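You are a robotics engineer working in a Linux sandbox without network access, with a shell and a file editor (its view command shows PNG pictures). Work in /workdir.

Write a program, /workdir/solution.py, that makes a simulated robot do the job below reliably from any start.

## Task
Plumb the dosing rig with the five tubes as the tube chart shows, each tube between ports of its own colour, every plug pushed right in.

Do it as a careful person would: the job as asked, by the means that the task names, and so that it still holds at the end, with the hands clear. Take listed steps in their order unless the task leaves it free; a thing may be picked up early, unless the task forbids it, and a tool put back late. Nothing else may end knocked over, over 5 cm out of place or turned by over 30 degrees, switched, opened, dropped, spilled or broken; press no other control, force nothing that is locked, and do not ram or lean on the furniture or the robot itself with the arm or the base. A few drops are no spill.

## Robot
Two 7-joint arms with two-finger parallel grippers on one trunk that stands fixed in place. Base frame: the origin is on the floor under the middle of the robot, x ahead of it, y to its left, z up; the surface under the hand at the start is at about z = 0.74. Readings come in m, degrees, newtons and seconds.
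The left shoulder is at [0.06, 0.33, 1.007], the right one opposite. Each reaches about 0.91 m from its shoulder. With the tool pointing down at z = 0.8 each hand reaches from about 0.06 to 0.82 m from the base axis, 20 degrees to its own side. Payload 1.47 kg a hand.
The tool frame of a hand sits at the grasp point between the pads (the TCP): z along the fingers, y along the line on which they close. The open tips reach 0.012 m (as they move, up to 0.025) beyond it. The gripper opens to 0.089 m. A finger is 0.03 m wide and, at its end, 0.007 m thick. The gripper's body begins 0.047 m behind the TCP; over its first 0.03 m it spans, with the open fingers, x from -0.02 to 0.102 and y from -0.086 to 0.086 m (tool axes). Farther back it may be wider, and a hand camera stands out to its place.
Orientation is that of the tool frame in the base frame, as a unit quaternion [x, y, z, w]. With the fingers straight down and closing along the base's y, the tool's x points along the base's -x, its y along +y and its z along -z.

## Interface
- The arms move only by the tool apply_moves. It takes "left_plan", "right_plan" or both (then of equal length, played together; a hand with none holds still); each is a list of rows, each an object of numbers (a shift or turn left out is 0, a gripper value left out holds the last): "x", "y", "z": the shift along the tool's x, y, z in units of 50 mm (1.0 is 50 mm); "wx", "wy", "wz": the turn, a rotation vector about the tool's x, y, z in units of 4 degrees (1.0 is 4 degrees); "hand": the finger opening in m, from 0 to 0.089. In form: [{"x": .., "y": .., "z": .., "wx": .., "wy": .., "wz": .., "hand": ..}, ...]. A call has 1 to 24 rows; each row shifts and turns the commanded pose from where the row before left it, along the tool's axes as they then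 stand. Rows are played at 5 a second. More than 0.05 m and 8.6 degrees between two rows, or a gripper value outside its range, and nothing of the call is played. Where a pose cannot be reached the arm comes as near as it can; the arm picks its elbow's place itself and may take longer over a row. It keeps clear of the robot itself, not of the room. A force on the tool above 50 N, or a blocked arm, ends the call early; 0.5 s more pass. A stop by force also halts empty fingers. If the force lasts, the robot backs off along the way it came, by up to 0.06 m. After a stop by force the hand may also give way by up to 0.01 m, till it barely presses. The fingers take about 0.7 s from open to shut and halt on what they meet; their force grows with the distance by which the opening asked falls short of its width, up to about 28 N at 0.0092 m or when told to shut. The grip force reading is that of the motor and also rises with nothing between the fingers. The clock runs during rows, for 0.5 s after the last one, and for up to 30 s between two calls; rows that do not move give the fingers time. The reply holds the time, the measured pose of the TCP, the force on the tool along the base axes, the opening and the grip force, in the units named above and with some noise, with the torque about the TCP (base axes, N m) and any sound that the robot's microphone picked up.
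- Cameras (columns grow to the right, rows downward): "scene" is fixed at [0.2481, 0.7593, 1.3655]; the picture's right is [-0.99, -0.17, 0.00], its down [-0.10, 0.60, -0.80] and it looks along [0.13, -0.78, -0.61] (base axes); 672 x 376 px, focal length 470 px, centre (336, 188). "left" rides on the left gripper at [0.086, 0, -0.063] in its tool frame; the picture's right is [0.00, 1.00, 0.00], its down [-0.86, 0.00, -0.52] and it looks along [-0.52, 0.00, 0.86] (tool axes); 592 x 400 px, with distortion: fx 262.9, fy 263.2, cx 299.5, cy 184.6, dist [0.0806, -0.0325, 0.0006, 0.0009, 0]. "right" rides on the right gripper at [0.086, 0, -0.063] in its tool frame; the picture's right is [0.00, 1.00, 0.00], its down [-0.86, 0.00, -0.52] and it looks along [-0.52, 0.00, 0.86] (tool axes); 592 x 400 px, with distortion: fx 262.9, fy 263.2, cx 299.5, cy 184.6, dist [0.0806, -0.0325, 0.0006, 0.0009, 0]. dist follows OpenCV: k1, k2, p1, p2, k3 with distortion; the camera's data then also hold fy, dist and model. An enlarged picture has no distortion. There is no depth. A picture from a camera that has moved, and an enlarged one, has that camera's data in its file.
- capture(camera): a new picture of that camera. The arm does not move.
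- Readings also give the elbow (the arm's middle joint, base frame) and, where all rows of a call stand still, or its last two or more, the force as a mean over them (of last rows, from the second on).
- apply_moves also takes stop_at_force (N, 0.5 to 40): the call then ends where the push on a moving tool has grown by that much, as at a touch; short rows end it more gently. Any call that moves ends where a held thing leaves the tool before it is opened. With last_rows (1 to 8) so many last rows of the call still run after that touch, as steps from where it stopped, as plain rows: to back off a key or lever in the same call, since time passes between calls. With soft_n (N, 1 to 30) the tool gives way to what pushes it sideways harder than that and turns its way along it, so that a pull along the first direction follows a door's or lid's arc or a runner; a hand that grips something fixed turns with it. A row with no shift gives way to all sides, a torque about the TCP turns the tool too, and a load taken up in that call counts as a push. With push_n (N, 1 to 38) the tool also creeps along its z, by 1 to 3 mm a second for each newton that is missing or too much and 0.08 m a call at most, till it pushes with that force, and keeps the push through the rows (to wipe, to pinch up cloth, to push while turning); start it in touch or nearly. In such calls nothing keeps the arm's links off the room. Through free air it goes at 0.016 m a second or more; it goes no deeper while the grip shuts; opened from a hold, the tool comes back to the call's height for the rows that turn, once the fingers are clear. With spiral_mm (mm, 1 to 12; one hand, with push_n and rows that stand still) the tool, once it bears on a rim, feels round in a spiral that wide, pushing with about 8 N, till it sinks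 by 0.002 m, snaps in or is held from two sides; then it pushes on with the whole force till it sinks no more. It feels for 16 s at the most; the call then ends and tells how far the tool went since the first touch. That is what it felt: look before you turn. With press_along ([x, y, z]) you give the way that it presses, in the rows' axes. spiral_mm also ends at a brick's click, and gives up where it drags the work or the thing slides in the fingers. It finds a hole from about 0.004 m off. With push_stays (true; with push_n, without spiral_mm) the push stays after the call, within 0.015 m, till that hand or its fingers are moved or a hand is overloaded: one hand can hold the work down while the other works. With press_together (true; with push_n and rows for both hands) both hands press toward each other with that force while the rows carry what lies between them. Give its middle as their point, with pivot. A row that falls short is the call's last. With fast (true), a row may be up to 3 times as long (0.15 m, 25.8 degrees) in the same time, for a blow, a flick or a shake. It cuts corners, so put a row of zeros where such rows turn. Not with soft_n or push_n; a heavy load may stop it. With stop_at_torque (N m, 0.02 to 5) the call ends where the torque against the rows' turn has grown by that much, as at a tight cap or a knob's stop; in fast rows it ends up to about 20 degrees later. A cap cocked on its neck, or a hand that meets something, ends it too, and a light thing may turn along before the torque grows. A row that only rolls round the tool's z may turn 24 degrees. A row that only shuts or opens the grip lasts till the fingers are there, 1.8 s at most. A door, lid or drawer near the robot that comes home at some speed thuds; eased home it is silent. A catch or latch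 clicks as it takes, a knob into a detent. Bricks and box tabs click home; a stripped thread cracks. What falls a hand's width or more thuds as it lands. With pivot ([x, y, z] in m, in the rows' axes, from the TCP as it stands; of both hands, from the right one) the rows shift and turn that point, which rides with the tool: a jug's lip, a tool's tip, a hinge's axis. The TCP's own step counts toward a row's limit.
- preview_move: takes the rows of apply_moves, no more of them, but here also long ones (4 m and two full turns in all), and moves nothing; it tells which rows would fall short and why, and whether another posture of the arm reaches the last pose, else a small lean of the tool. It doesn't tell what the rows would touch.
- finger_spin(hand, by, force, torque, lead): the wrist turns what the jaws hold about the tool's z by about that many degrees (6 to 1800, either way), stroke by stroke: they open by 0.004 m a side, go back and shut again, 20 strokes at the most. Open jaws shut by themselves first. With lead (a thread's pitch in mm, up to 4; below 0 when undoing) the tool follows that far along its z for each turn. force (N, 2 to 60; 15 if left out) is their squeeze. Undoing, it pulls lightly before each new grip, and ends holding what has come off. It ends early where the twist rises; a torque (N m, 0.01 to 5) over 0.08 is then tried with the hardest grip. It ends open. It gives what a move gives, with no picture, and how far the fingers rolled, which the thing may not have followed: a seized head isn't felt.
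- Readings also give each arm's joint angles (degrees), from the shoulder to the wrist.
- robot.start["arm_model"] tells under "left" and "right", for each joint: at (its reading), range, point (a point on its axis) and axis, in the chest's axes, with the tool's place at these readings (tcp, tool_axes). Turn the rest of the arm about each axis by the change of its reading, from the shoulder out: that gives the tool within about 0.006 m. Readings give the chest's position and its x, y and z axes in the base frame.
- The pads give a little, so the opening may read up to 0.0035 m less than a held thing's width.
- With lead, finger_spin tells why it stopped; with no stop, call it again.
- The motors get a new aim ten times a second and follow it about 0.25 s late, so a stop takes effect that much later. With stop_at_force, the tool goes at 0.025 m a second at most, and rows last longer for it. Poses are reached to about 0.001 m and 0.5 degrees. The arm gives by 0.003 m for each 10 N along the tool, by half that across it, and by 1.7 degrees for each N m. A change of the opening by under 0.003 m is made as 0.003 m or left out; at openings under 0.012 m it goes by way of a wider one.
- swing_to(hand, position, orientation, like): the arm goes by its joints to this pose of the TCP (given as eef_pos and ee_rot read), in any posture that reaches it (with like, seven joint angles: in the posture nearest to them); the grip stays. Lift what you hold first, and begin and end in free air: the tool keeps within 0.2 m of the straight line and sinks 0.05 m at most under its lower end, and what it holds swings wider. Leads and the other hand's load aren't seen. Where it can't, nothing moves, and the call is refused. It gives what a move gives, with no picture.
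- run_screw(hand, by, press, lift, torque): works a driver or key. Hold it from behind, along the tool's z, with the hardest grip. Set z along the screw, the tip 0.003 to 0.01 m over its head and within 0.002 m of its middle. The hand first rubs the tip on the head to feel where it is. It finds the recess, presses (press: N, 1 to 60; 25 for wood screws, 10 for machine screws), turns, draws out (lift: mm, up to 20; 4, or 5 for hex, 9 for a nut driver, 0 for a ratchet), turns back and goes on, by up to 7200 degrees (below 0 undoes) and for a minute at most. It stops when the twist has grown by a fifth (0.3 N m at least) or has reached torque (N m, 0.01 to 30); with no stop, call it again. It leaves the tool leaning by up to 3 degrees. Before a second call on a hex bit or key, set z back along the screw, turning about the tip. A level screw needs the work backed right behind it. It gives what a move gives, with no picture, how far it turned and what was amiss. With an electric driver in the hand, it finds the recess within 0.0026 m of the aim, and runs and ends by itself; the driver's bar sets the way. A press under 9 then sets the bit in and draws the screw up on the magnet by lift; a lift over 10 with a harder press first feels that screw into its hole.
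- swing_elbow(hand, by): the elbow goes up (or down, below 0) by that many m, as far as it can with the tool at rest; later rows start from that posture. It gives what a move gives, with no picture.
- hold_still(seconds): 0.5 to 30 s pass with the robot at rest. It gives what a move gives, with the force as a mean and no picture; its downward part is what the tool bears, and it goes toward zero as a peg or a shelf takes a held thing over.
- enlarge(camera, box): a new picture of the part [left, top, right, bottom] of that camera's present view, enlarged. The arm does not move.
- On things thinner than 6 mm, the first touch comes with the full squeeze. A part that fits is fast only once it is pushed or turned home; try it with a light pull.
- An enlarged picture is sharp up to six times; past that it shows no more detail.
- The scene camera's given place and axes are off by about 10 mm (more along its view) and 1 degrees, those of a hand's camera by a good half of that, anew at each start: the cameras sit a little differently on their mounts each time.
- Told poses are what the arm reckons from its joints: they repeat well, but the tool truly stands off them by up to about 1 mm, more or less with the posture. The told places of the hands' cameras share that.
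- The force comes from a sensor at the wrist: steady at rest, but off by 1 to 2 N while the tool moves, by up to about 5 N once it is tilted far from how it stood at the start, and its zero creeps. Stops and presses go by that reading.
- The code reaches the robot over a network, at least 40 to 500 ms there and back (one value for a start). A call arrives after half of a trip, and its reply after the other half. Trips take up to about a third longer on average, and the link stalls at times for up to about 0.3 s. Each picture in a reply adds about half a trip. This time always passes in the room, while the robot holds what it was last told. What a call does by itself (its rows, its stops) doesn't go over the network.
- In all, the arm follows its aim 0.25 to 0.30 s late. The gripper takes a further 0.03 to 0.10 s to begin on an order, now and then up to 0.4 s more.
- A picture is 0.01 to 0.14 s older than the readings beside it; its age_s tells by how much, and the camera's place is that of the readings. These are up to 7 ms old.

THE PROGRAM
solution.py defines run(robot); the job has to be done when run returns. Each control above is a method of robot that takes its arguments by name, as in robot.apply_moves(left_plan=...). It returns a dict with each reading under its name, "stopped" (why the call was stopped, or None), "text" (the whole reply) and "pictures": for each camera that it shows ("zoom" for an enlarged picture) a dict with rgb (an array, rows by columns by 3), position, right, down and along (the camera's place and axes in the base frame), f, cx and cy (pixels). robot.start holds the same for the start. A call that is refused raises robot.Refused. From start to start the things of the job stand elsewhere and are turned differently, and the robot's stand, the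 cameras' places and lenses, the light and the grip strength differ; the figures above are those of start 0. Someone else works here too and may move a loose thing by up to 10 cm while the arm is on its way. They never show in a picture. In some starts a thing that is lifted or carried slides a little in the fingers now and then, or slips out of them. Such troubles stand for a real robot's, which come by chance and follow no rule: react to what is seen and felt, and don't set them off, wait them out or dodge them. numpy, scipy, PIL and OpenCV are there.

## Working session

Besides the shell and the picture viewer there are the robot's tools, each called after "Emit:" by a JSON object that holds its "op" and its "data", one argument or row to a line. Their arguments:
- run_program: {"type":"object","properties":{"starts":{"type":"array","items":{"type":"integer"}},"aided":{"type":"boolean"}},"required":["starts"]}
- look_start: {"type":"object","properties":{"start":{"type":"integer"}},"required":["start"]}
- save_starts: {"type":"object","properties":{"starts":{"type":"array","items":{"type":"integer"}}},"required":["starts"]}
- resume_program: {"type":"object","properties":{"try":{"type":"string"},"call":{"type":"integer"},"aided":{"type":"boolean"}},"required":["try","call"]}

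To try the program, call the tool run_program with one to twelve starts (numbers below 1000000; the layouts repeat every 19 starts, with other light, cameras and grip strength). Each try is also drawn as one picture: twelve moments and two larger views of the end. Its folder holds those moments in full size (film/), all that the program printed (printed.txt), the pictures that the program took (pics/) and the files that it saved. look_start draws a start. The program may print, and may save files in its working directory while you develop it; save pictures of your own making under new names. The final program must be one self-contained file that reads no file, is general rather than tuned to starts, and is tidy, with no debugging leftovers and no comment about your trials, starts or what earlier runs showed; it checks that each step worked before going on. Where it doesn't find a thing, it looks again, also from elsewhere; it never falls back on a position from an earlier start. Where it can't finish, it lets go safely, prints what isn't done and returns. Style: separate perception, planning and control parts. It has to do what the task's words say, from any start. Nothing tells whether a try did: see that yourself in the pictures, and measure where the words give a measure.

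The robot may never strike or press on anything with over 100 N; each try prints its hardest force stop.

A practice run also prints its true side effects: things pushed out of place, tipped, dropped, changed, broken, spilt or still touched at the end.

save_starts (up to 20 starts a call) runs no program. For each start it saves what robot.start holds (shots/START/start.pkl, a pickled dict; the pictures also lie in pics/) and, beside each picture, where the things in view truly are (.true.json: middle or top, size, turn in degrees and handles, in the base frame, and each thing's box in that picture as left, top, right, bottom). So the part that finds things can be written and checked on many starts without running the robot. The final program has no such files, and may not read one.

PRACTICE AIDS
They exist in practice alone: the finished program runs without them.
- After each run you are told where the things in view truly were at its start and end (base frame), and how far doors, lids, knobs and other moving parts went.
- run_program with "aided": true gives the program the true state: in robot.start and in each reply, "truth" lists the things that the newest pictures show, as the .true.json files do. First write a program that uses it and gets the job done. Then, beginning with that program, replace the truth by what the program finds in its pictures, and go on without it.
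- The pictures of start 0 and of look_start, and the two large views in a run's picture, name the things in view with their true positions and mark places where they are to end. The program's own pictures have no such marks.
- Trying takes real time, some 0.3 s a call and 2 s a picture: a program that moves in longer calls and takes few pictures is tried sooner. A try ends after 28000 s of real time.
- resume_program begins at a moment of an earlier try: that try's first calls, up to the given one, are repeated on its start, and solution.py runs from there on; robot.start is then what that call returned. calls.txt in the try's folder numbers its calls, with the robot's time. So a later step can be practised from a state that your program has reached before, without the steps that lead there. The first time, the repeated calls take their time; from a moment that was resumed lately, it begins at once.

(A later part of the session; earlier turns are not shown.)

```bash
cd /workdir && cat src/p1.py src/p1b.py
```

```text
# ======================================================================================
# Perception
# ======================================================================================

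class View:
    """One picture of a hand's camera. `gains` balance its colours, `mount` corrects its told place."""

    def __init__(self, picture, hand, opening, gains=1.0, mount=np.zeros(6)):
        self.hand, self.opening = hand, opening
        self.rgb = np.asarray(picture["rgb"])[:, :, :3]
        self.gains = np.float32(gains)
        self.height, self.width = self.rgb.shape[:2]
        self.told_position = np.array(picture["position"], float)
        axes = np.array([picture["right"], picture["down"], picture["along"]], float).T
        self.told_axes = Rotation.from_matrix(axes).as_matrix()
        self.focal = np.array([picture["f"], picture.get("fy", picture["f"])], float)
        self.centre = np.array([picture["cx"], picture["cy"]], float)
        self.dist = np.array(picture.get("dist", np.zeros(5)), float)
        self._maps = {}
        self.set_mount(mount)

    def set_mount(self, mount):
        self.mount = mount
        self.position = self.told_position + self.told_axes @ mount[:3]
        self.axes = self.told_axes @ turn(mount[3:])

    def project(self, points):
        """Pixels of base-frame points; what lies behind or far aside lands off the picture."""
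        local = (np.asarray(points) - self.position) @ self.axes
        xy = np.clip(local[..., :2] / np.maximum(local[..., 2:], 1e-3), -3.0, 3.0)
        x, y = xy[..., 0], xy[..., 1]
        r2 = np.minimum(x * x + y * y, 2.2)
        k1, k2, p1, p2, k3 = self.dist
        radial = 1 + r2 * (k1 + r2 * (k2 + r2 * k3))
        u = x * radial + 2 * p1 * x * y + p2 * (r2 + 2 * x * x)
        v = y * radial + 2 * p2 * x * y + p1 * (r2 + 2 * y * y)
        return np.stack([u, v], -1) * self.focal + self.centre

    def rays(self, pixels):
        pixels = np.asarray(pixels, float)
        flat = ((pixels - self.centre) / self.focal).reshape(-1, 1, 2)
        xy = cv2.undistortPoints(flat, np.eye(3), self.dist).reshape(-1, 2)
        return unit(np.c_[xy, np.ones(len(xy))] @ self.axes.T).reshape(pixels.shape[:-1] + (3,))

    def on_level(self, pixels, z):
        rays = self.rays(pixels)
        return self.position + rays * (z - self.position[2]) / np.minimum(rays[..., 2:], -1e-3)

    def shows(self, pixels, border=0.0):
        u, v = pixels[..., 0], pixels[..., 1]
        return ((u >= border) & (v >= border)
                & (u <= self.width - 1 - border) & (v <= self.height - 1 - border))

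    def pixel_size(self, point):
        """Length that one pixel covers at a point."""
        return max(float((point - self.position) @ self.axes[:, 2]), 0.02) / self.focal[0]

    def _map(self, key, make):
        if key not in self._maps:
            self._maps[key] = make()
        return self._maps[key]

    def tint(self, colour):
        """How strongly each pixel has a tube colour: about 0 for the bench, 1 for a plug."""
        def make():
            r, g, b = np.moveaxis(cv2.GaussianBlur(self.rgb * self.gains, (0, 0), 0.6), -1, 0)
            total = r + g + b + 30.0
            if colour == "green":
                return (g - 0.75 * r - 0.25 * b) / total / 0.24
            if colour == "blue":
                return ((b - r) / total + 0.09) / 0.33
            return ((np.minimum(r, g) - b) / total - 0.075) / 0.20
        return self._map(("tint", colour), make)

    def solid_tint(self, colour):
        """The tint pressed into 0 (not that colour) to 1 (plainly that colour)."""
        return self._map(("solid", colour), lambda: np.clip((self.tint(colour) - 0.15) / 0.6, 0, 1))

    def shades(self):
        """Red, green and blue on a logarithmic scale."""
        return self._map("shades", lambda: cv2.split(np.log(cv2.GaussianBlur(np.float32(self.rgb), (0, 0), 0.7) + 10)))

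    def unhidden(self):
        """1 where the picture shows the room, 0 where it shows the hand's own fingers."""
        def make():
            fingers = finger_outline(self.opening)
            pixels = self.project(self.told_position + (fingers - CAMERA_PLACE) @ CAMERA_AXES @ self.told_axes.T)
            mask = np.ones(self.rgb.shape[:2], np.float32)
            for side in (fingers[:, 1] < 0, fingers[:, 1] > 0):
                cv2.fillConvexPoly(mask, cv2.convexHull(np.int32(pixels[side])), 0.0)
            return cv2.erode(mask, np.ones((5, 5)))
        return self._map("unhidden", make)

    @staticmethod
    def sample(image, pixels):
        """Values of a map at pixels; 0 off the picture."""
        return map_coordinates(image, [pixels[..., 1], pixels[..., 0]], order=1)


def colour_gains(view):
    """Gains that give the bench, which fills much of a first picture, its usual colour."""
    bench = np.array([(x, y, TABLE_Z) for x in np.arange(0.30, 0.50, 0.01) for y in np.arange(-0.4, 0.4, 0.01)])
    pixels = view.project(bench)
    columns, rows = np.int32(pixels[view.sample(view.unhidden(), pixels) > 0.99]).T
    colours = view.rgb[rows, columns] + 0.5
    ratios = colours / colours[:, 1:2]
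    likely = (np.abs(np.log(ratios / BENCH_COLOUR)) < 0.22).all(1) & (colours[:, 1] > 50) & (colours[:, 0] < 250)
    return BENCH_COLOUR / np.median(ratios[likely], axis=0) if likely.sum() > 50 else np.ones(3)


def meet(origins, rays):
    """The point nearest to all of some rays."""
    planes = np.eye(3) - rays[:, :, None] * rays[:, None, :]
    return np.linalg.solve(planes.sum(0) + 1e-9 * np.eye(3), np.einsum("nij,nj->i", planes, origins))


# ---------------------------------------------------------------------------- the rig

def ring_marks(view):
    """(colour, pixel) of every coloured ring in a picture."""
    marks = []
    for colour, level in itertools.product(COLOURS, (0.25, 0.45)):
        mask = (view.tint(colour) > level).astype(np.uint8)
        contours, tree = cv2.findContours(mask, cv2.RETR_CCOMP, cv2.CHAIN_APPROX_NONE)
        for contour, links in zip(contours, [] if tree is None else tree[0]):
            if links[3] < 0 or len(contour) < 14:
                continue
            centre, (minor, major), _ = cv2.fitEllipse(contour)
            size = major * view.pixel_size(view.on_level(centre, TABLE_Z + 0.06))
            fresh = all(c != colour or np.hypot(*(p - centre)) > 3 for c, p in marks)
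            if minor > 0.45 * major and 0.012 < size < 0.028 and fresh:
                marks.append((colour, np.array(centre)))
    return marks


def rig_points(pose, local):
    """Base-frame places of rig-frame points, for a rig pose (x, y, z, yaw)."""
    return np.asarray(local) @ turn(UP * pose[3]).T + pose[:3]


def guess_rig(view):
    """The rig pose that explains most ring marks in a picture, or None if too few ports agree."""
    labels, places = [], []
    for (colour, pixel), port in itertools.product(ring_marks(view), range(len(PORTS))):
        if PORT_COLOUR[port] == colour:
            labels.append(port)
            places.append(view.on_level(pixel, TABLE_Z + PORT_PLACE[port, 2]))
    if not labels:
        return None
    labels, places = np.array(labels), np.array(places)
    best_score, best = 0.0, None
    for yaw in np.radians(np.arange(-40, 40.1, 1.0)):
        origins = places - PORT_PLACE[labels] @ turn(UP * yaw).T
        near = np.exp(-0.5 * (np.linalg.norm(origins[:, None] - origins, axis=-1) / 0.007) ** 2)
        scores = sum(near[:, labels == port].max(1) for port in set(labels))
        k = int(np.argmax(scores))
        if scores[k] > best_score:
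            best_score, best = scores[k], np.r_[near[k] @ origins / near[k].sum(), yaw]
    return best if best_score > 5.5 else None


def measure_ring(view, port, place, reach=0.006):
    """Middle of a port's ring in the level plane through `place`, or None.

    The ring is picked up along spokes from its expected middle, so part of it may be hidden.
    """
    angles = np.linspace(0, 2 * np.pi, 48, endpoint=False)
    spokes = np.c_[np.cos(angles), np.sin(angles), np.zeros(48)]
    tint = view.tint(PORT_COLOUR[port])

    def tint_at(points):
        return np.clip(view.sample(tint, view.project(points)), -0.2, 1.0)

    steps = np.arange(-reach, reach + 1e-6, 0.001)
    middles = place + np.array([(x, y, 0.0) for x in steps for y in steps])
    on, inner, outer = (tint_at(middles[:, None] + (RING_RADIUS + d) * spokes[::2])
                        for d in (0.0, -0.0032, 0.0032))
    middle = middles[np.argmax(np.clip(on - np.maximum(inner, outer), 0, 0.5).sum(1))]
    radius = RING_RADIUS
    offsets = np.linspace(-0.0034, 0.0034, 35)
    for _ in range(2):
        points = middle + (radius + offsets)[None, :, None] * spokes[:, None]
        profile = tint_at(points)
        floor = np.maximum(profile[:, :2].mean(1), profile[:, -2:].mean(1))
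        peak = profile.max(1) - floor
        weight = np.clip(profile - (floor + 0.35 * peak)[:, None], 0, None)
        found = radius + (weight @ offsets) / np.maximum(weight.sum(1), 1e-9)
        good = (peak > max(0.15, 0.55 * np.percentile(peak, 85))) & view.shows(view.project(points)).all(1)
        design = np.c_[spokes[:, :2], np.ones(48)]
        for limit in (0.0012, 0.0006, 0.0004):
            if good.sum() < 20:
                return None
            fit = np.linalg.lstsq(design[good], found[good], rcond=None)[0]
            good &= np.abs(design @ fit - found) < limit
        middle, radius = middle + [fit[0], fit[1], 0.0], fit[2]
    return middle if good.sum() >= 20 and abs(radius / RING_RADIUS - 1) < 0.12 else None



@dataclass
class Rig:
    """Where the rig stands, and the camera mount corrections found along with it."""
    pose: np.ndarray
    mounts: dict

    def place(self, local):
        return rig_points(self.pose, local)

    def local(self, points):
        return (np.asarray(points) - self.pose[:3]) @ turn(UP * self.pose[3])

    def direction(self, local):
        return turn(UP * self.pose[3]) @ np.asarray(local, float)

    def port(self, port):
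        return self.place(PORT_PLACE[port])

    def distance(self, points, boxes=RIG_BOXES):
        """Distance of points to the solid parts on the bench; below 0 inside them."""
        local = self.local(points)[..., None, :]
        outside = np.maximum(boxes[:, 0] - local, local - boxes[:, 1])
        return (np.linalg.norm(np.maximum(outside, 0), axis=-1) + np.minimum(outside.max(-1), 0)).min(-1)


def ring_sightings(view, pose, reach):
    """(port, pixel) of the rings that a picture shows near where a rig pose puts them."""
    sightings = []
    for port, place in enumerate(rig_points(pose, PORT_PLACE)):
        if view.shows(view.project(place)) and unit(view.position - place)[2] > 0.45:
            middle = measure_ring(view, port, place, reach)
            if middle is not None:
                sightings.append((port, view.project(middle)))
    return sightings


def calibrate(views):
    """Fit the rig's pose and both camera mounts to the rings in some pictures, or return None.

    The arm stands a little off its told pose in every posture, so each picture also gets a
    small correction of its own, which it keeps.
    """
    guesses = [guess_rig(view) for view in views]
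    known = [guess for guess in guesses if guess is not None]
    if not known:
        return None
    seen = [[] if guess is None else ring_sightings(view, guess, 0.008) for view, guess in zip(views, guesses)]
    spread = np.r_[0.01, 0.01, 0.01, np.tile([0.005] * 3 + [0.008] * 3, 2),
                   np.tile([0.0008] * 3 + [0.003] * 3, len(views))]

    def unpack(x):
        values = x * spread
        mounts = dict(zip(HANDS, values[3:15].reshape(2, 6)))
        for view, own in zip(views, values[15:].reshape(-1, 6)):
            view.set_mount(mounts[view.hand] + own)
        return Rig(np.array([values[0], values[1], TABLE_Z, values[2]]), mounts)

    def misfit(x):
        places = unpack(x).place(PORT_PLACE)
        errors = np.concatenate([(view.project(places[[port for port, _ in found]]) - [pixel for _, pixel in found]).ravel()
                                 for view, found in zip(views, seen) if found]) / 0.25
        return np.r_[x[3:], errors / (1 + (errors / 3) ** 2) ** 0.25]

    x = np.r_[np.median(known, axis=0)[[0, 1, 3]] / spread[:3], np.zeros(len(spread) - 3)]
    for _ in range(2):
        if sum(map(len, seen)) < 8:
            return None
        x = least_squares(misfit, x, max_nfev=12).x
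        seen = [ring_sightings(view, unpack(x).pose, 0.003) for view in views]
    if sum(map(len, seen)) < 8 or np.median(np.abs(misfit(x)[len(x) - 3:])) > 2.0:
        return None
    return unpack(x)
```

```bash
cd /workdir && cat src/p1c.py
```

```text
# ---------------------------------------------------------------------------- plugs

@dataclass(eq=False)
class Plug:
    """A plug: the middle of its body, and its axis toward the spigot."""
    colour: str
    centre: np.ndarray
    axis: np.ndarray
    match: float = 0.0              # how well the pictures show it, up to 1
    port: int = None                # the port it stands in
    partner: "Plug" = None          # the plug at the tube's other end
    tube: np.ndarray = None         # points along the tube, from this end
    covered: np.ndarray = None      # for each of them, whether something lies on it

    def at(self, along):
        return self.centre + np.multiply.outer(along, self.axis)


def contour_table():
    """Where a plug's colour ends, as seen from one side. Each row holds a point (along, radius,
    angle from the eye's side), the way out of the colour (along, radially), and the range of
    cosines between the axis and the way to the eye in which that edge shows."""
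    rows = []
    rim, body = BODY_HALF - 0.0003, BODY_RADIUS - 0.0002
    for side in (-1, 1):
        rows += [(along, body, side * np.pi / 2, 0, 1, -1, 1) for along in np.linspace(-0.010, 0.010, 4)]
        for angle, end in itertools.product(side * np.array([0.45, 0.8, 1.15]), (-1, 1)):
            rows.append((end * rim, body - 0.0003, angle, 0.7 * end, 0.7, *sorted((0, -end))))
            rows.append((end * rim, body - 0.0003, np.pi - angle, 0.7 * end, 0.7, *sorted((0, end))))
        rows += [(-BODY_HALF, COLLAR_RADIUS[0], side * angle, -0.7, -0.7, -1, -0.2) for angle in (0.3, 0.9)]
        rows += [(-BODY_HALF - back, COLLAR_RADIUS[0] - 0.175 * back, side * np.pi / 2, 0, -1, -1, -0.65)
                 for back in (0.0015, 0.0035)]
        rows.append((COLLAR_END, TUBE_RADIUS, side * 0.3, 0.7, 0.7, -1, 0.3))
    return np.array(rows).T


CONTOUR = contour_table()
SEATED_CONTOUR = CONTOUR[:, CONTOUR[0] < 0.0]           # the foot of a seated plug merges with the port's ring
# The pads mirror the sides of a held plug, so only its two ends tell where it is.
HELD_NOSE = np.array([(0.0127, 0.0069, angle, 0.5, 0.85, -1, 1) for angle in np.linspace(-0.75, 0.75, 7)]).T
HELD_TAIL = np.array([(-0.0127, 0.0069, angle, -0.7, 0.7, -1, 1) for angle in (2.0, 2.34, -2.34, -2.0)]
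                     + [(-BODY_HALF, COLLAR_RADIUS[0], angle, -0.7, -0.7, -1, 1) for angle in np.linspace(-1.4, 1.4, 6)]
                     + [(COLLAR_END, TUBE_RADIUS, angle, 0.7, 0.7, -1, 1) for angle in np.linspace(-0.9, 0.9, 4)]).T


def edge_steps(view, images, centres, axes, band, contour):
    """For plugs at some poses, by how much each of some maps falls across each point of a contour,
    and the weight of each point: 0 where it does not show."""
    along, radius, angle, out_along, out_radially, low, high = contour
    sight = unit(view.position - centres)
    lateral = unit(np.cross(axes, sight))
    radial = np.sin(angle)[:, None] * lateral[:, None] + np.cos(angle)[:, None] * np.cross(lateral, axes)[:, None]
    cosine = np.sum(axes * sight, 1, keepdims=True)
    shown = (cosine >= low) & (cosine <= high)
    pixels, outward = (view.project(centres[:, None] + (along + d * out_along)[:, None] * axes[:, None]
                                    + (radius + d * out_radially)[:, None] * radial) for d in (0.0, band))
    falls = [sum(0.5 * np.sign(-d) * view.sample(image, pixels + d * (outward - pixels)) for d in (-1, -0.4, 0.4, 1))
             for image in images]
    return np.array(falls), shown / shown.sum(1, keepdims=True)


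def plug_match(view, colour, centres, axes, band, contour=CONTOUR):
    """How well a picture shows plugs at some poses: near 1 for a good fit, 0 for none."""
    falls, weights = edge_steps(view, [view.solid_tint(colour)], centres, axes, band, contour)
    along = np.array([-0.031, -0.027, -0.019, -0.0175, -0.005, 0.0, 0.005, 0.023, 0.027, 0.031])
    line = view.sample(view.solid_tint(colour), view.project(centres[:, None] + along[:, None] * axes[:, None]))
    side_on = np.clip(2.5 * (0.9 - np.abs(np.sum(axes * unit(view.position - centres), 1))), 0, 1)
    ends = 0.2 * (line[:, :2].mean(1) - line[:, 7:].mean(1)) - 0.15 * line[:, 2:4].mean(1)
    edge = (falls[0] * weights).sum(1)
    return np.clip((1 - 0.15 * side_on) * edge + side_on * ends - 0.3 * (1 - line[:, 4:7].min(1)), 0, None)


def seated_match(view, colour, centres, axes, band):
    return plug_match(view, colour, centres, axes, band, SEATED_CONTOUR)


def held_match(view, colour, centres, axes, band):
    """Like plug_match, for a plug in the hand. It is seen from behind, so that its sides mirror
    the rig and lose their colour: any sharp change of shade will do for the nose."""
    tail = edge_steps(view, [view.solid_tint(colour)], centres, axes, band, HELD_TAIL)[0][0]
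    nose = edge_steps(view, view.shades(), centres, axes, min(band, 0.001), HELD_NOSE)[0]
    return 0.6 * tail.mean(1) + 0.4 * np.tanh(np.linalg.norm(nose, axis=0) / 0.3).mean(1)


def witnesses(views, point):
    """Those of some survey pictures that have a point in free view."""
    return [view for view in views if view.shows(view.project(point), 8)
            and view.sample(view.unhidden(), view.project(point[None]))[0] > 0.99]


def lowest_allowed(axes):
    """Height of the middle of a plug that rests on the bench with its axis so."""
    dip, level = -axes[..., 2], np.hypot(axes[..., 0], axes[..., 1])
    return TABLE_Z + np.maximum(SPIGOT_END * dip + SPIGOT_RADIUS * level,
                                BODY_HALF * np.abs(dip) + BODY_RADIUS * level)


def search_plug(views, plug, spread, trust=0.004, rounds=10, count=120, judge=plug_match):
    """The pose near a guess that fits some pictures best.

    Each row of `spread` is a way in which the guess may be off: a shift and a change of the
    axis. `trust` is the match that it costs to be off by one such row.
    """
    random = np.random.default_rng(0)
    mean, shape = np.zeros(len(spread)), np.eye(len(spread))
    finest = [max(0.0004, 1.3 * view.pixel_size(plug.centre)) for view in views]
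    for step in range(rounds):
        x = mean + random.normal(size=(count, len(spread))) @ shape
        centres, axes = plug.centre + x @ spread[:, :3], unit(plug.axis + x @ spread[:, 3:])
        band = 0.0025 * 0.72 ** step
        match = np.mean([judge(view, plug.colour, centres, axes, max(band, least))
                         for view, least in zip(views, finest)], 0)
        sunk = np.clip(lowest_allowed(axes) - 0.0005 - centres[:, 2], 0, 0.01) * (centres[:, 2] > TABLE_Z)
        rearing = np.clip(axes[:, 2] - 0.25, 0, None)
        best = np.argsort(trust * (x * x).sum(1) + 30 * sunk + 0.5 * rearing - match)[:count // 8]
        shape = np.linalg.cholesky(0.8 * np.cov(x[best].T) + 0.2 * shape.T @ shape).T
        mean = x[best].mean(0)
    return Plug(plug.colour, plug.centre + mean @ spread[:, :3], unit(plug.axis + mean @ spread[:, 3:]),
                float(match[best].mean()))


def pose_spread(shifts, tilts):
    """A spread for search_plug, from rows of shifts and rows of changes of the axis."""
    return block_diag(np.array(shifts), np.array(tilts))


def body_marks(view, colour):
    """Pixels in the middle of coloured patches that are as thick as a plug's body."""
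    mask = cv2.morphologyEx(np.uint8(view.tint(colour) > 0.45), cv2.MORPH_CLOSE, np.ones((2, 2)))
    depth = cv2.GaussianBlur(cv2.distanceTransform(mask, cv2.DIST_L2, 5), (0, 0), 1.5)
    rows, columns = np.nonzero((depth >= cv2.dilate(depth, np.ones((7, 7)))) & (depth > 1.8))
    marks = []
    for pixel, half_width in zip(np.c_[columns, rows], depth[rows, columns]):
        if 0.0032 < half_width * view.pixel_size(view.on_level(pixel, TABLE_Z)) < 0.014:
            marks.append(pixel)
    return np.array(marks, float).reshape(-1, 2)


def plug_candidates(views, colour, rig):
    """Places where two pictures agree on a plug's body, or one shows it on the bench."""
    marks = [body_marks(view, colour) for view in views]
    places, lines = [], []
    for view, pixels in zip(views, marks):
        for pixel in pixels:
            lines.append((view, view.rays(pixel)))
            places.append(view.on_level(pixel, TABLE_Z + BODY_RADIUS))
    crossings = []
    for (first, ray), (second, other) in itertools.combinations(lines, 2):
        gap = abs(unit(np.cross(ray, other)) @ (first.position - second.position))
        if first is not second and gap < 0.005:
            crossings.append(meet(np.array([first.position, second.position]), np.array([ray, other])))
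    kept = []
    for place in crossings + places:
        x, y, z = rig.local(place)
        if (-0.34 < x < 0.12 and -0.6 < y < 0.5 and z < 0.16 and (z > 0.0 or x < BENCH_EDGE and z > -0.08)
                and rig.distance(place, RIG_BOXES[:8]) > 0.002
                and all(np.linalg.norm(place - other) > 0.005 for other in kept)):
            kept.append(place)
    return kept


DIRECTIONS = np.array([(np.cos(dip) * np.cos(a), np.cos(dip) * np.sin(a), -np.sin(dip))
                       for dip, count in zip(np.radians([-20, 0, 20, 40, 60, 80]), (12, 24, 20, 16, 12, 4))
                       for a in np.arange(count) * 2 * np.pi / count])


def find_loose_plugs(views, colour, rig, known, most):
    """Up to `most` plugs of a colour, apart from some known ones."""
    guesses = []
    for place in plug_candidates(views, colour, rig):
        seen = witnesses(views, place)
        if seen and all(np.linalg.norm(place - plug.centre) > 0.012 for plug in known):
            centres = np.tile(place, (len(DIRECTIONS), 1))
            match = np.mean([plug_match(view, colour, centres, DIRECTIONS, 0.003) for view in seen], 0)
            guesses.append(Plug(colour, place, DIRECTIONS[np.argmax(match)], match.max()))
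    found = []
    for guess in sorted(guesses, key=lambda plug: -plug.match)[:30]:
        if guess.match > 0.15 and all(np.linalg.norm(guess.centre - plug.centre) > 0.012 or plug.match < 0.55
                                      for plug in found):
            seen = witnesses(views, guess.centre)
            shifts = np.diag([0.003, 0.003, 0.003 if len(seen) > 1 else 0.0005])
            tries = [search_plug(seen, Plug(colour, guess.centre, axis),
                                 pose_spread(shifts, 0.25 * np.array(across(axis))), rounds=7, count=64)
                     for axis in (guess.axis, guess.axis * [-1, -1, 1])]
            found.append(max(tries, key=lambda plug: plug.match))
            found[-1].match *= 1.0 if len(seen) > 1 else 0.7
    plugs = []
    for plug in sorted(found, key=lambda plug: -plug.match):
        if plug.match > 0.35 and all(np.linalg.norm(plug.centre - other.centre) > 0.0135 for other in known + plugs):
            plugs.append(plug)
    return plugs[:most]


def shows_filled(views, rig, port):
    """Whether the blank disc in a port's ring has the plug's colour from every side."""
    angles = np.linspace(0, 2 * np.pi, 24, endpoint=False)
    circle = rig.port(port) + 0.0056 * np.c_[np.cos(angles), np.sin(angles), np.zeros(24)]
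    shares = []
    for view in witnesses(views, rig.port(port)):
        tints = {colour: view.sample(view.solid_tint(colour), view.project(circle)) for colour in COLOURS}
        own, other = tints.pop(PORT_COLOUR[port]).mean(), np.max(list(tints.values()), 0).mean()
        if other < 0.6:
            shares.append(own / max(own, 1 - other))
    return min(shares, default=0.0) > 0.27


def seated_plug(rig, port, gap=0.0):
    return Plug(PORT_COLOUR[port], rig.port(port) + (BODY_HALF + gap) * UP, -UP, 1.0, port)


def measure_gap(view, rig, port):
    """How far a close picture shows a plug standing out of its port, or None if it shows no plug.

    The near half of the port's ring, which the plug leaves in view, serves as the reference.
    """
    toward = unit((view.position - rig.port(port)) * [1, 1, 0])
    spokes = turn(np.outer(np.linspace(-1.4, 1.4, 15), UP)) @ toward
    steps = np.linspace(-0.005, 0.005, 35)
    shifts = np.array([(x, y, 0.0) for x in steps for y in steps])
    edge = sum(np.sign(-d) * view.sample(view.solid_tint(PORT_COLOUR[port]),
                                         view.project(rig.port(port) + shifts[:, None] + (RING_EDGE + d) * spokes))
               for d in (-0.0012, -0.0005, 0.0005, 0.0012))
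    home = seated_plug(rig, port).centre + shifts[np.argmax(edge.sum(1))]
    aside = np.cross(UP, toward)
    plug = search_plug([view], Plug(PORT_COLOUR[port], home + 0.003 * UP, -UP),
                       pose_spread([0.003 * UP, 0.0006 * aside], [0.02 * aside]), judge=seated_match)
    return float(plug.centre[2] - home[2]) if plug.match > 0.3 else None


def measure_held(view, guess, axes):
    """A plug between the pads of a hand with some tool axes; it may have slid along them."""
    x, y, z = axes.T
    fits = [search_plug([view], guess, pose_spread([slide * x, 0.0008 * y, slide * z],
                                                   [tilt * np.cross(y, guess.axis), 0.004 * y]),
                        trust=0.01, rounds=14, count=200, judge=held_match)
            for slide, tilt in ((0.002, 0.03), (0.005, 0.15))]
    return fits[1] if fits[1].match > fits[0].match + 0.04 else fits[0]


# ---------------------------------------------------------------------------- tubes

TRACE_STEP = 0.006


def tube_evidence(view, colour):
    """Per pixel: above 0 on a tube of a colour, most along its middle; 0 if hidden; else below."""
    own = view.solid_tint(colour)
    other = np.max([view.solid_tint(c) for c in COLOURS if c != colour], 0)
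    middle = cv2.GaussianBlur(own, (0, 0), 1.0) + 0.5 * cv2.GaussianBlur(own, (0, 0), 2.5)
    return (np.minimum(middle, 1.0) - 0.5 * (1 - other)) * view.unhidden()


def trace_tube(evidence, first, last, rig, width=140):
    """The likeliest course of a tube between two plugs and its mean score; a beam search."""
    random = np.random.default_rng(0)
    steps = round(TUBE_LENGTH / TRACE_STEP)
    paths, headings, scores = first.at([COLLAR_END])[None], -first.axis[None], np.zeros(1)
    goal = last.at(COLLAR_END)
    best_score, best = -np.inf, None
    for step in range(1, steps + 2):
        parents = np.repeat(np.arange(len(paths)), max(8, 8 * width // len(paths)))
        wobble = random.normal(size=(len(parents), 3)) * random.choice([0.08, 0.25], (len(parents), 1))
        points = paths[parents, -1] + TRACE_STEP * unit(headings[parents] + wobble)
        on_bench = rig.local(points)[:, 0] > BENCH_EDGE
        points[on_bench, 2] = np.maximum(points[on_bench, 2], TABLE_Z + TUBE_RADIUS)
        heading = unit(points - paths[parents, -1])
        gain = sum(view.sample(image, view.project(points)) for view, image in evidence) / 3
        score = scores[parents] + gain - 4.0 * np.sum((heading - headings[parents]) ** 2, 1)
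        distance = np.linalg.norm(points - goal, axis=1)
        if step >= steps - 1:
            final = (score - (distance / 0.004) ** 2 - 3.0 * np.sum((heading - last.axis) ** 2, 1)) / step
            k = int(np.argmax(final))
            if final[k] > best_score:
                best_score, best = final[k], np.vstack([paths[parents[k]], points[k]])
        late = np.clip(distance - (steps + 1 - step) * TRACE_STEP, 0, None)
        order = np.argsort((late / 0.003) ** 2 - score)
        cells = np.round(points[order] / 0.0015).astype(np.int64) @ [1 << 40, 1 << 20, 1]
        keep = order[np.sort(np.unique(cells, return_index=True)[1])[:width]]
        paths = np.concatenate([paths[parents[keep]], points[keep, None]], 1)
        headings, scores = heading[keep], score[keep]
    return best, float(best_score)


def link_plugs(views, plugs, rig, complete):
    """Trace the tubes between plugs of one colour and pair the plugs by them.

    If the plugs are `complete`, a tube that is hard to trace still joins the two that are left.
    """
    evidence = [(view, tube_evidence(view, plugs[0].colour)) for view in views]
    links = []
    for first, last in itertools.combinations(plugs, 2):
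        if np.linalg.norm(first.at(COLLAR_END) - last.at(COLLAR_END)) < TUBE_LENGTH + 0.01:
            links.append((first, last, *trace_tube(evidence, first, last, rig)))
    choices = [[]] + [[link] for link in links]
    choices += [pair for pair in itertools.combinations(links, 2) if len({*pair[0][:2], *pair[1][:2]}) == 4]
    for first, last, tube, score in max(choices, key=lambda c: sum(link[3] + 0.5 * complete for link in c)):
        first.partner, first.tube = last, tube
        last.partner, last.tube = first, tube[::-1]
        first.score = last.score = score
    return links


def mark_covers(views, plugs):
    """Note where something lies on each tube: another colour hides it, its own runs higher."""
    traced = [plug for plug in plugs if plug.tube is not None]
    for plug in traced:
        votes = 0.0
        for view in views:
            tints = {c: view.sample(view.solid_tint(c), view.project(plug.tube)) for c in COLOURS}
            own = tints.pop(plug.colour)
            votes = votes + np.max(list(tints.values()), 0) - own
        plug.covered = votes > 0.0
        for other in traced:
            if other.colour == plug.colour and other not in (plug, plug.partner):
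                apart = cdist(plug.tube[:, :2], other.tube[:, :2])
                over = uniform_filter1d(other.tube[:, 2], 7)[apart.argmin(1)] - uniform_filter1d(plug.tube[:, 2], 7)
                plug.covered |= (apart.min(1) < 0.004) & (over > 0.0005) & (over < 0.02)


def survey_plugs(views, rig, gaps):
    """Every plug that some survey pictures show, with its tube. `gaps` tells the filled ports."""
    plugs = []
    for colour in COLOURS:
        count = PORT_COLOUR.count(colour)
        found = [seated_plug(rig, port, gap) for port, gap in gaps.items() if PORT_COLOUR[port] == colour]
        if len(found) < count:
            found += find_loose_plugs(views, colour, rig, found, count - len(found))
        if found:
            link_plugs(views, found, rig, len(found) == count)
        plugs += found
    mark_covers(views, plugs)
    return plugs
```

```bash
cd /workdir && cat src/p2.py
```

```text
# ======================================================================================
# Planning
# ======================================================================================

ARMS_APART = 0.215                                      # the robot keeps its arms' lines this far apart
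REACHED = 0.001                                         # a pose that is missed by less counts as reached
PARKED = np.radians([-90, -5, 0, 110, 0, 105, 0])
MAST = np.array([[-0.085, 0.0, 0.74], [-0.085, 0.0, 1.9]])


def camera_pose(eye, target, picture_down):
    """Tool pose that puts the hand's camera at `eye`, looking at `target`."""
    along = unit(np.asarray(target) - eye)
    right = unit(np.cross(picture_down, along))
    axes = np.array([right, np.cross(along, right), along]).T @ CAMERA_AXES.T
    return eye - axes @ CAMERA_PLACE, axes


class Arm:
    """Kinematics of one arm. Joint vectors come in stacks of shape (n, 7)."""

    BALL_RADII = np.array([0.07, 0.07, 0.065, 0.065, 0.07, 0.06, 0.06, 0.07, 0.075, 0.07,
                           0.05, 0.047, 0.062, 0.068, 0.04, 0.035])
    HOUSINGS = np.array([0.0] * 4 + [0.025] * 6 + [0.01] + [0.0] * 5)       # motors that stick out of the balls
    FIRST_WRIST_BALL = 9

    def __init__(self, start, hand):
        model = start["arm_model"][hand]
        chest, origin = np.array(start["chest axes"]).T, np.array(start["chest position"])
        self.zero = np.radians(model["at"])
        self.limits = np.radians(model["range"])
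        self.points = np.array(model["point"]) @ chest.T + origin
        self.axes = unit(np.array(model["axis"]) @ chest.T)
        self.tcp = chest @ model["tcp"] + origin
        self.tool = Rotation.from_matrix(chest @ np.array(model["tool_axes"]).T).as_matrix()
        self.cross = np.cross(np.eye(3), self.axes[:, None])
        self.easy = self.limits + np.radians([[30, -30]])
        self.easy[:4] = np.radians([(-90, 90), (-42, 70), (-70, 70), (55, 150)])

    def frames(self, q):
        """TCP, tool axes, and each joint's point and axis."""
        rotation, shift = np.tile(np.eye(3), (len(q), 1, 1)), np.zeros((len(q), 3))
        points, axes = [], []
        for point, axis, cross, angle in zip(self.points, self.axes, self.cross, (q - self.zero).T):
            points.append(rotation @ point + shift)
            axes.append(rotation @ axis)
            angle = angle[:, None, None]
            rotation = rotation @ (np.eye(3) + np.sin(angle) * cross + (1 - np.cos(angle)) * (cross @ cross))
            shift = points[-1] - rotation @ point
        return rotation @ self.tcp + shift, rotation @ self.tool, np.stack(points, 1), np.stack(axes, 1)

    def strain(self, q):
        """How awkward postures are, and the gradient of that."""
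        over = (q - np.clip(q, self.easy[:, 0], self.easy[:, 1])) / 0.35
        pull = np.array([0.05, 0.03, 0.3, 0.0, 0.02, 0.0, 0.0])
        straight = 0.7 * np.exp(-(q[:, 5] / 0.35) ** 2)
        gradient = 2 * over / 0.35 + 2 * pull * q
        gradient[:, 5] -= 2 * straight * q[:, 5] / 0.35 ** 2
        return (over ** 2 + pull * q ** 2).sum(1) + straight, gradient

    def solve(self, position, axes, seed, steps=12, ease=0.0, loose=np.zeros((1, 3))):
        """Postures near the seeds for tool poses, and by how much they miss them.

        A turn about the axes `loose` is left free. With `ease` the arm uses its freedom to seek comfort.
        """
        q = np.array(seed, float)
        low, high = self.limits[:, 0] + 0.06, self.limits[:, 1] - 0.06
        weight = 0.25 * (np.eye(3) - loose[:, :, None] * loose[:, None])
        for step in range(steps + 1):
            tcp, tool, points, joints = self.frames(q)
            error = np.c_[position - tcp, (turn_of(axes @ tool.transpose(0, 2, 1))[:, None] @ weight)[:, 0]]
            if step == steps:
                break
            jacobian = np.concatenate([np.cross(joints, tcp[:, None] - points), joints @ weight], 2)
            jacobian *= ((q > low) & (q < high))[:, :, None]
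            inverse = jacobian @ np.linalg.inv(jacobian.transpose(0, 2, 1) @ jacobian + 5e-5 * np.eye(6))
            change = np.einsum("nij,nj->ni", inverse, error)
            if ease and step < steps - 2:
                wish = -ease * self.strain(q)[1]
                wish -= np.einsum("nij,nkj,nk->ni", inverse, jacobian, wish)
                change += wish / np.maximum(np.abs(wish).max(1, keepdims=True) / 0.08, 1.0)
            change /= np.maximum(np.abs(change).max(1, keepdims=True) / 0.4, 1.0)
            q = np.clip(q + change, low, high)
        return q, np.linalg.norm(error, axis=1)

    def bones(self, q):
        """The arm as a line: foot, shoulder, elbow, wrist, flange and TCP."""
        tcp, _, points, _ = self.frames(q)
        return np.stack([points[:, 0] - 0.27 * UP, *(points[:, k] for k in (0, 3, 4, 6)), tcp], 1)

    def balls(self, q):
        """Centres of the balls that stand for the arm, from the base to the fingers."""
        tcp, tool, points, axes = self.frames(q)
        shoulder, upper, elbow, wrist = points[:, 0], points[:, 2], points[:, 3], points[:, 4]
        forearm = axes[:, 4] * np.sign(np.sum(axes[:, 4] * (wrist - elbow), 1, keepdims=True))
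        links = [shoulder - 0.15 * UP, shoulder, 0.65 * shoulder + 0.35 * upper,
                 0.3 * shoulder + 0.7 * upper, elbow]
        links += [wrist - back * forearm for back in (0.30, 0.22, 0.14, 0.07, 0.0)]
        hand = [(0, 0, -0.255), (0, 0, -0.17), (0, 0, -0.105), (0, 0, -0.055), (0, 0, -0.005),
                (0.096, 0, -0.072)]
        return np.stack(links + [tcp + tool @ np.array(p) for p in hand], 1)


def segment_distance(points, ends):
    """Distance of points (..., 3) to each of some segments (n, 2, 3)."""
    start, span = ends[:, 0], ends[:, 1] - ends[:, 0]
    offset = points[..., None, :] - start
    along = np.clip((offset * span).sum(-1) / np.maximum((span * span).sum(-1), 1e-12), 0, 1)
    return np.linalg.norm(offset - along[..., None] * span, axis=-1)


class Room:
    """What an arm has to keep clear of."""

    def __init__(self, arms):
        self.arms = arms
        self.rig = None
        self.gaps = {}                          # for each filled port, how far its plug stands out
        self.plugs = []
        self.tubes = np.zeros((0, 3))           # points along the tubes

    def show(self, plugs):
        self.plugs = plugs
        self.tubes = np.vstack([np.zeros((0, 3))] + [plug.tube for k, plug in enumerate(plugs)
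                                                     if plug.tube is not None and plug.partner not in plugs[:k]])

    def bodies(self, but):
        """The plugs, but for some, as segments."""
        return np.array([MAST] + [plug.at([COLLAR_END + 0.004, SPIGOT_END - 0.006])
                                  for plug in self.plugs if plug not in but])

    def standing(self, but):
        """The plugs in the ports, but for one port, as segments that take in the tube's stiff start."""
        return np.array([MAST] + [plug.at([COLLAR_END - 0.01, BODY_HALF]) for plug in self.plugs
                                  if plug.port not in (None, but)])

    def solid_distance(self, points):
        """Distance of points to the bench and the rig."""
        if self.rig is None:
            return points[..., 2] - TABLE_Z - 0.11 - 0.2 * (points[..., 0] > 0.64)
        return np.minimum(points[..., 2] - TABLE_Z, self.rig.distance(points))

    def arm_clearance(self, hand, q, other_q):
        """Least gap between the links and the room, the mast, the arm's base or the other arm."""
        arm = self.arms[hand]
        balls, radii, wrist = arm.balls(q), Arm.BALL_RADII, Arm.FIRST_WRIST_BALL
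        gaps = [self.solid_distance(balls[:, 4:wrist + 3]) - (radii + Arm.HOUSINGS)[4:wrist + 3],
                segment_distance(balls[:, 2:], MAST[None])[..., 0] - radii[2:] - 0.04]
        own = np.linalg.norm(balls[:, wrist:, None] - balls[:, None, :4], axis=-1) - radii[wrist:, None] - radii[:4]
        bones = arm.bones(q)
        middles = np.concatenate([bones[:, 2:], (bones[:, 2:-1] + bones[:, 3:]) / 2], 1)
        other = self.arms[other_hand(hand)].bones(other_q[None])[0]
        gaps += [own.reshape(len(q), -1),
                 segment_distance(middles, np.stack([other[:-1], other[1:]], 1)).min(2) - ARMS_APART]
        return np.concatenate(gaps, 1).min(1)

    def free_clearance(self, hand, q, other_q, opening):
        """Like arm_clearance, with the hand also kept off the bench, the rig and the tubes."""
        arm = self.arms[hand]
        tcp, tool = arm.frames(q)[:2]
        skin = tcp[:, None] + hand_outline(opening)[::5] @ tool.transpose(0, 2, 1)
        gap = np.minimum(self.arm_clearance(hand, q, other_q), self.solid_distance(skin).min(1) - 0.015)
        if self.gaps:
            gap = np.minimum(gap, self.rig.distance(skin, ARCHES).min(1))
        raised = self.tubes[self.tubes[:, 2] > TABLE_Z + 0.03]
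        if len(raised):
            reach = np.linalg.norm(arm.balls(q)[:, -6:, None] - raised, axis=-1).min(2)
            gap = np.minimum(gap, (reach - Arm.BALL_RADII[-6:]).min(1))
        return gap


def other_hand(hand):
    return HANDS[1 - HANDS.index(hand)]


def is_parked(q):
    return np.abs(q - PARKED)[:6].max() < 0.3


SEEDS = np.radians([(j1, 10, j3, 120, j5, 65, j7) for j1, j3 in ((10, 0), (60, 0), (60, -40), (10, 40))
                    for j5 in (0, -100, 100) for j7 in (-140, -50, 50, 140)])


def plan_posture(room, hand, poses, q_now, other_q, opening):
    """The most comfortable free posture for one of some (position, axes, cost), or None."""
    arm, seeds = room.arms[hand], np.vstack([q_now, SEEDS])
    positions, axes, cost = (np.repeat(np.array(part), len(seeds), axis=0) for part in zip(*poses))
    q, miss = arm.solve(positions, axes, np.tile(seeds, (len(poses), 1)), steps=36, ease=0.3)
    gap = room.free_clearance(hand, q, other_q, opening)
    cost = cost + arm.strain(q)[0] + 0.08 * np.abs(q - q_now).sum(1) + 30 * np.clip(0.03 - gap, 0, None)
    cost[(miss > REACHED) | (gap < 0.0)] = np.inf
    return q[np.argmin(cost)] if np.isfinite(cost.min()) else None


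def in_free_air(room, hand, q, other_q, opening):
    """The posture itself, or one with the hand lifted and drawn back if it is down among things."""
    arm = room.arms[hand]
    tcp, tool = arm.frames(q[None])[:2]
    shifts = np.array([(-back, 0.0, up) for back in (0.0, 0.03, 0.07) for up in (0.05, 0.10, 0.16)])
    found, miss = arm.solve(tcp + shifts, tool, np.tile(q, (len(shifts), 1)), 10, 0.1)
    options = np.vstack([q, found])
    worth = (np.minimum(room.free_clearance(hand, options, other_q, opening), 0.03)
             - np.r_[0.0, 0.005 + 0.04 * np.linalg.norm(shifts, axis=1) + miss]
             - 0.004 * np.abs(options - q).max(1))
    return options[np.argmax(worth)]


def plan_route(room, hand, q_from, q_to, other_q, opening):
    """Postures to swing through so that the arm stays clear, or None."""
    leave, arrive = (in_free_air(room, hand, q, other_q, opening) for q in (q_from, q_to))
    vias = plan_crossing(room, hand, leave, arrive, other_q, opening)
    if vias is None:
        return None
    route = [q_from, leave, *vias, arrive, q_to]
    return [q for last, q in zip(route, route[1:]) if not np.array_equal(last, q)]


def plan_crossing(room, hand, q_from, q_to, other_q, opening):
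    """The postures, if any, by which to go between two in free air. None if there is no way."""
    def gaps(starts, ends, count):
        share = np.linspace(0, 1, count)[:, None, None]
        q = (starts * (1 - share) + ends * share).reshape(-1, 7)
        return room.free_clearance(hand, q, other_q, opening).reshape(count, -1).min(0)

    needed = min(0.01, room.free_clearance(hand, np.array([q_from, q_to]), other_q, opening).min() - 0.003)
    if gaps(q_from, q_to, 24)[0] >= needed:
        return []
    arm, random = room.arms[hand], np.random.default_rng(0)
    for spread in (0.2, 0.35, 0.5, 0.8):
        share = random.uniform(0.05, 0.95, (60, 1))
        vias = q_from * (1 - share) + q_to * share + random.normal(0, spread, (60, 7))
        vias[:, 1] -= spread
        vias = np.clip(vias, arm.easy[:, 0] - 0.2, arm.easy[:, 1] + 0.2)
        vias = vias[room.free_clearance(hand, vias, other_q, opening) > 0.02]
        length = np.linalg.norm(vias - q_from, axis=1) + np.linalg.norm(vias - q_to, axis=1)
        for via in vias[np.argsort(length)][:25]:
            if gaps(np.array([q_from, via]), np.array([via, q_to]), 20).min() >= needed:
                return [via]
    return None
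```

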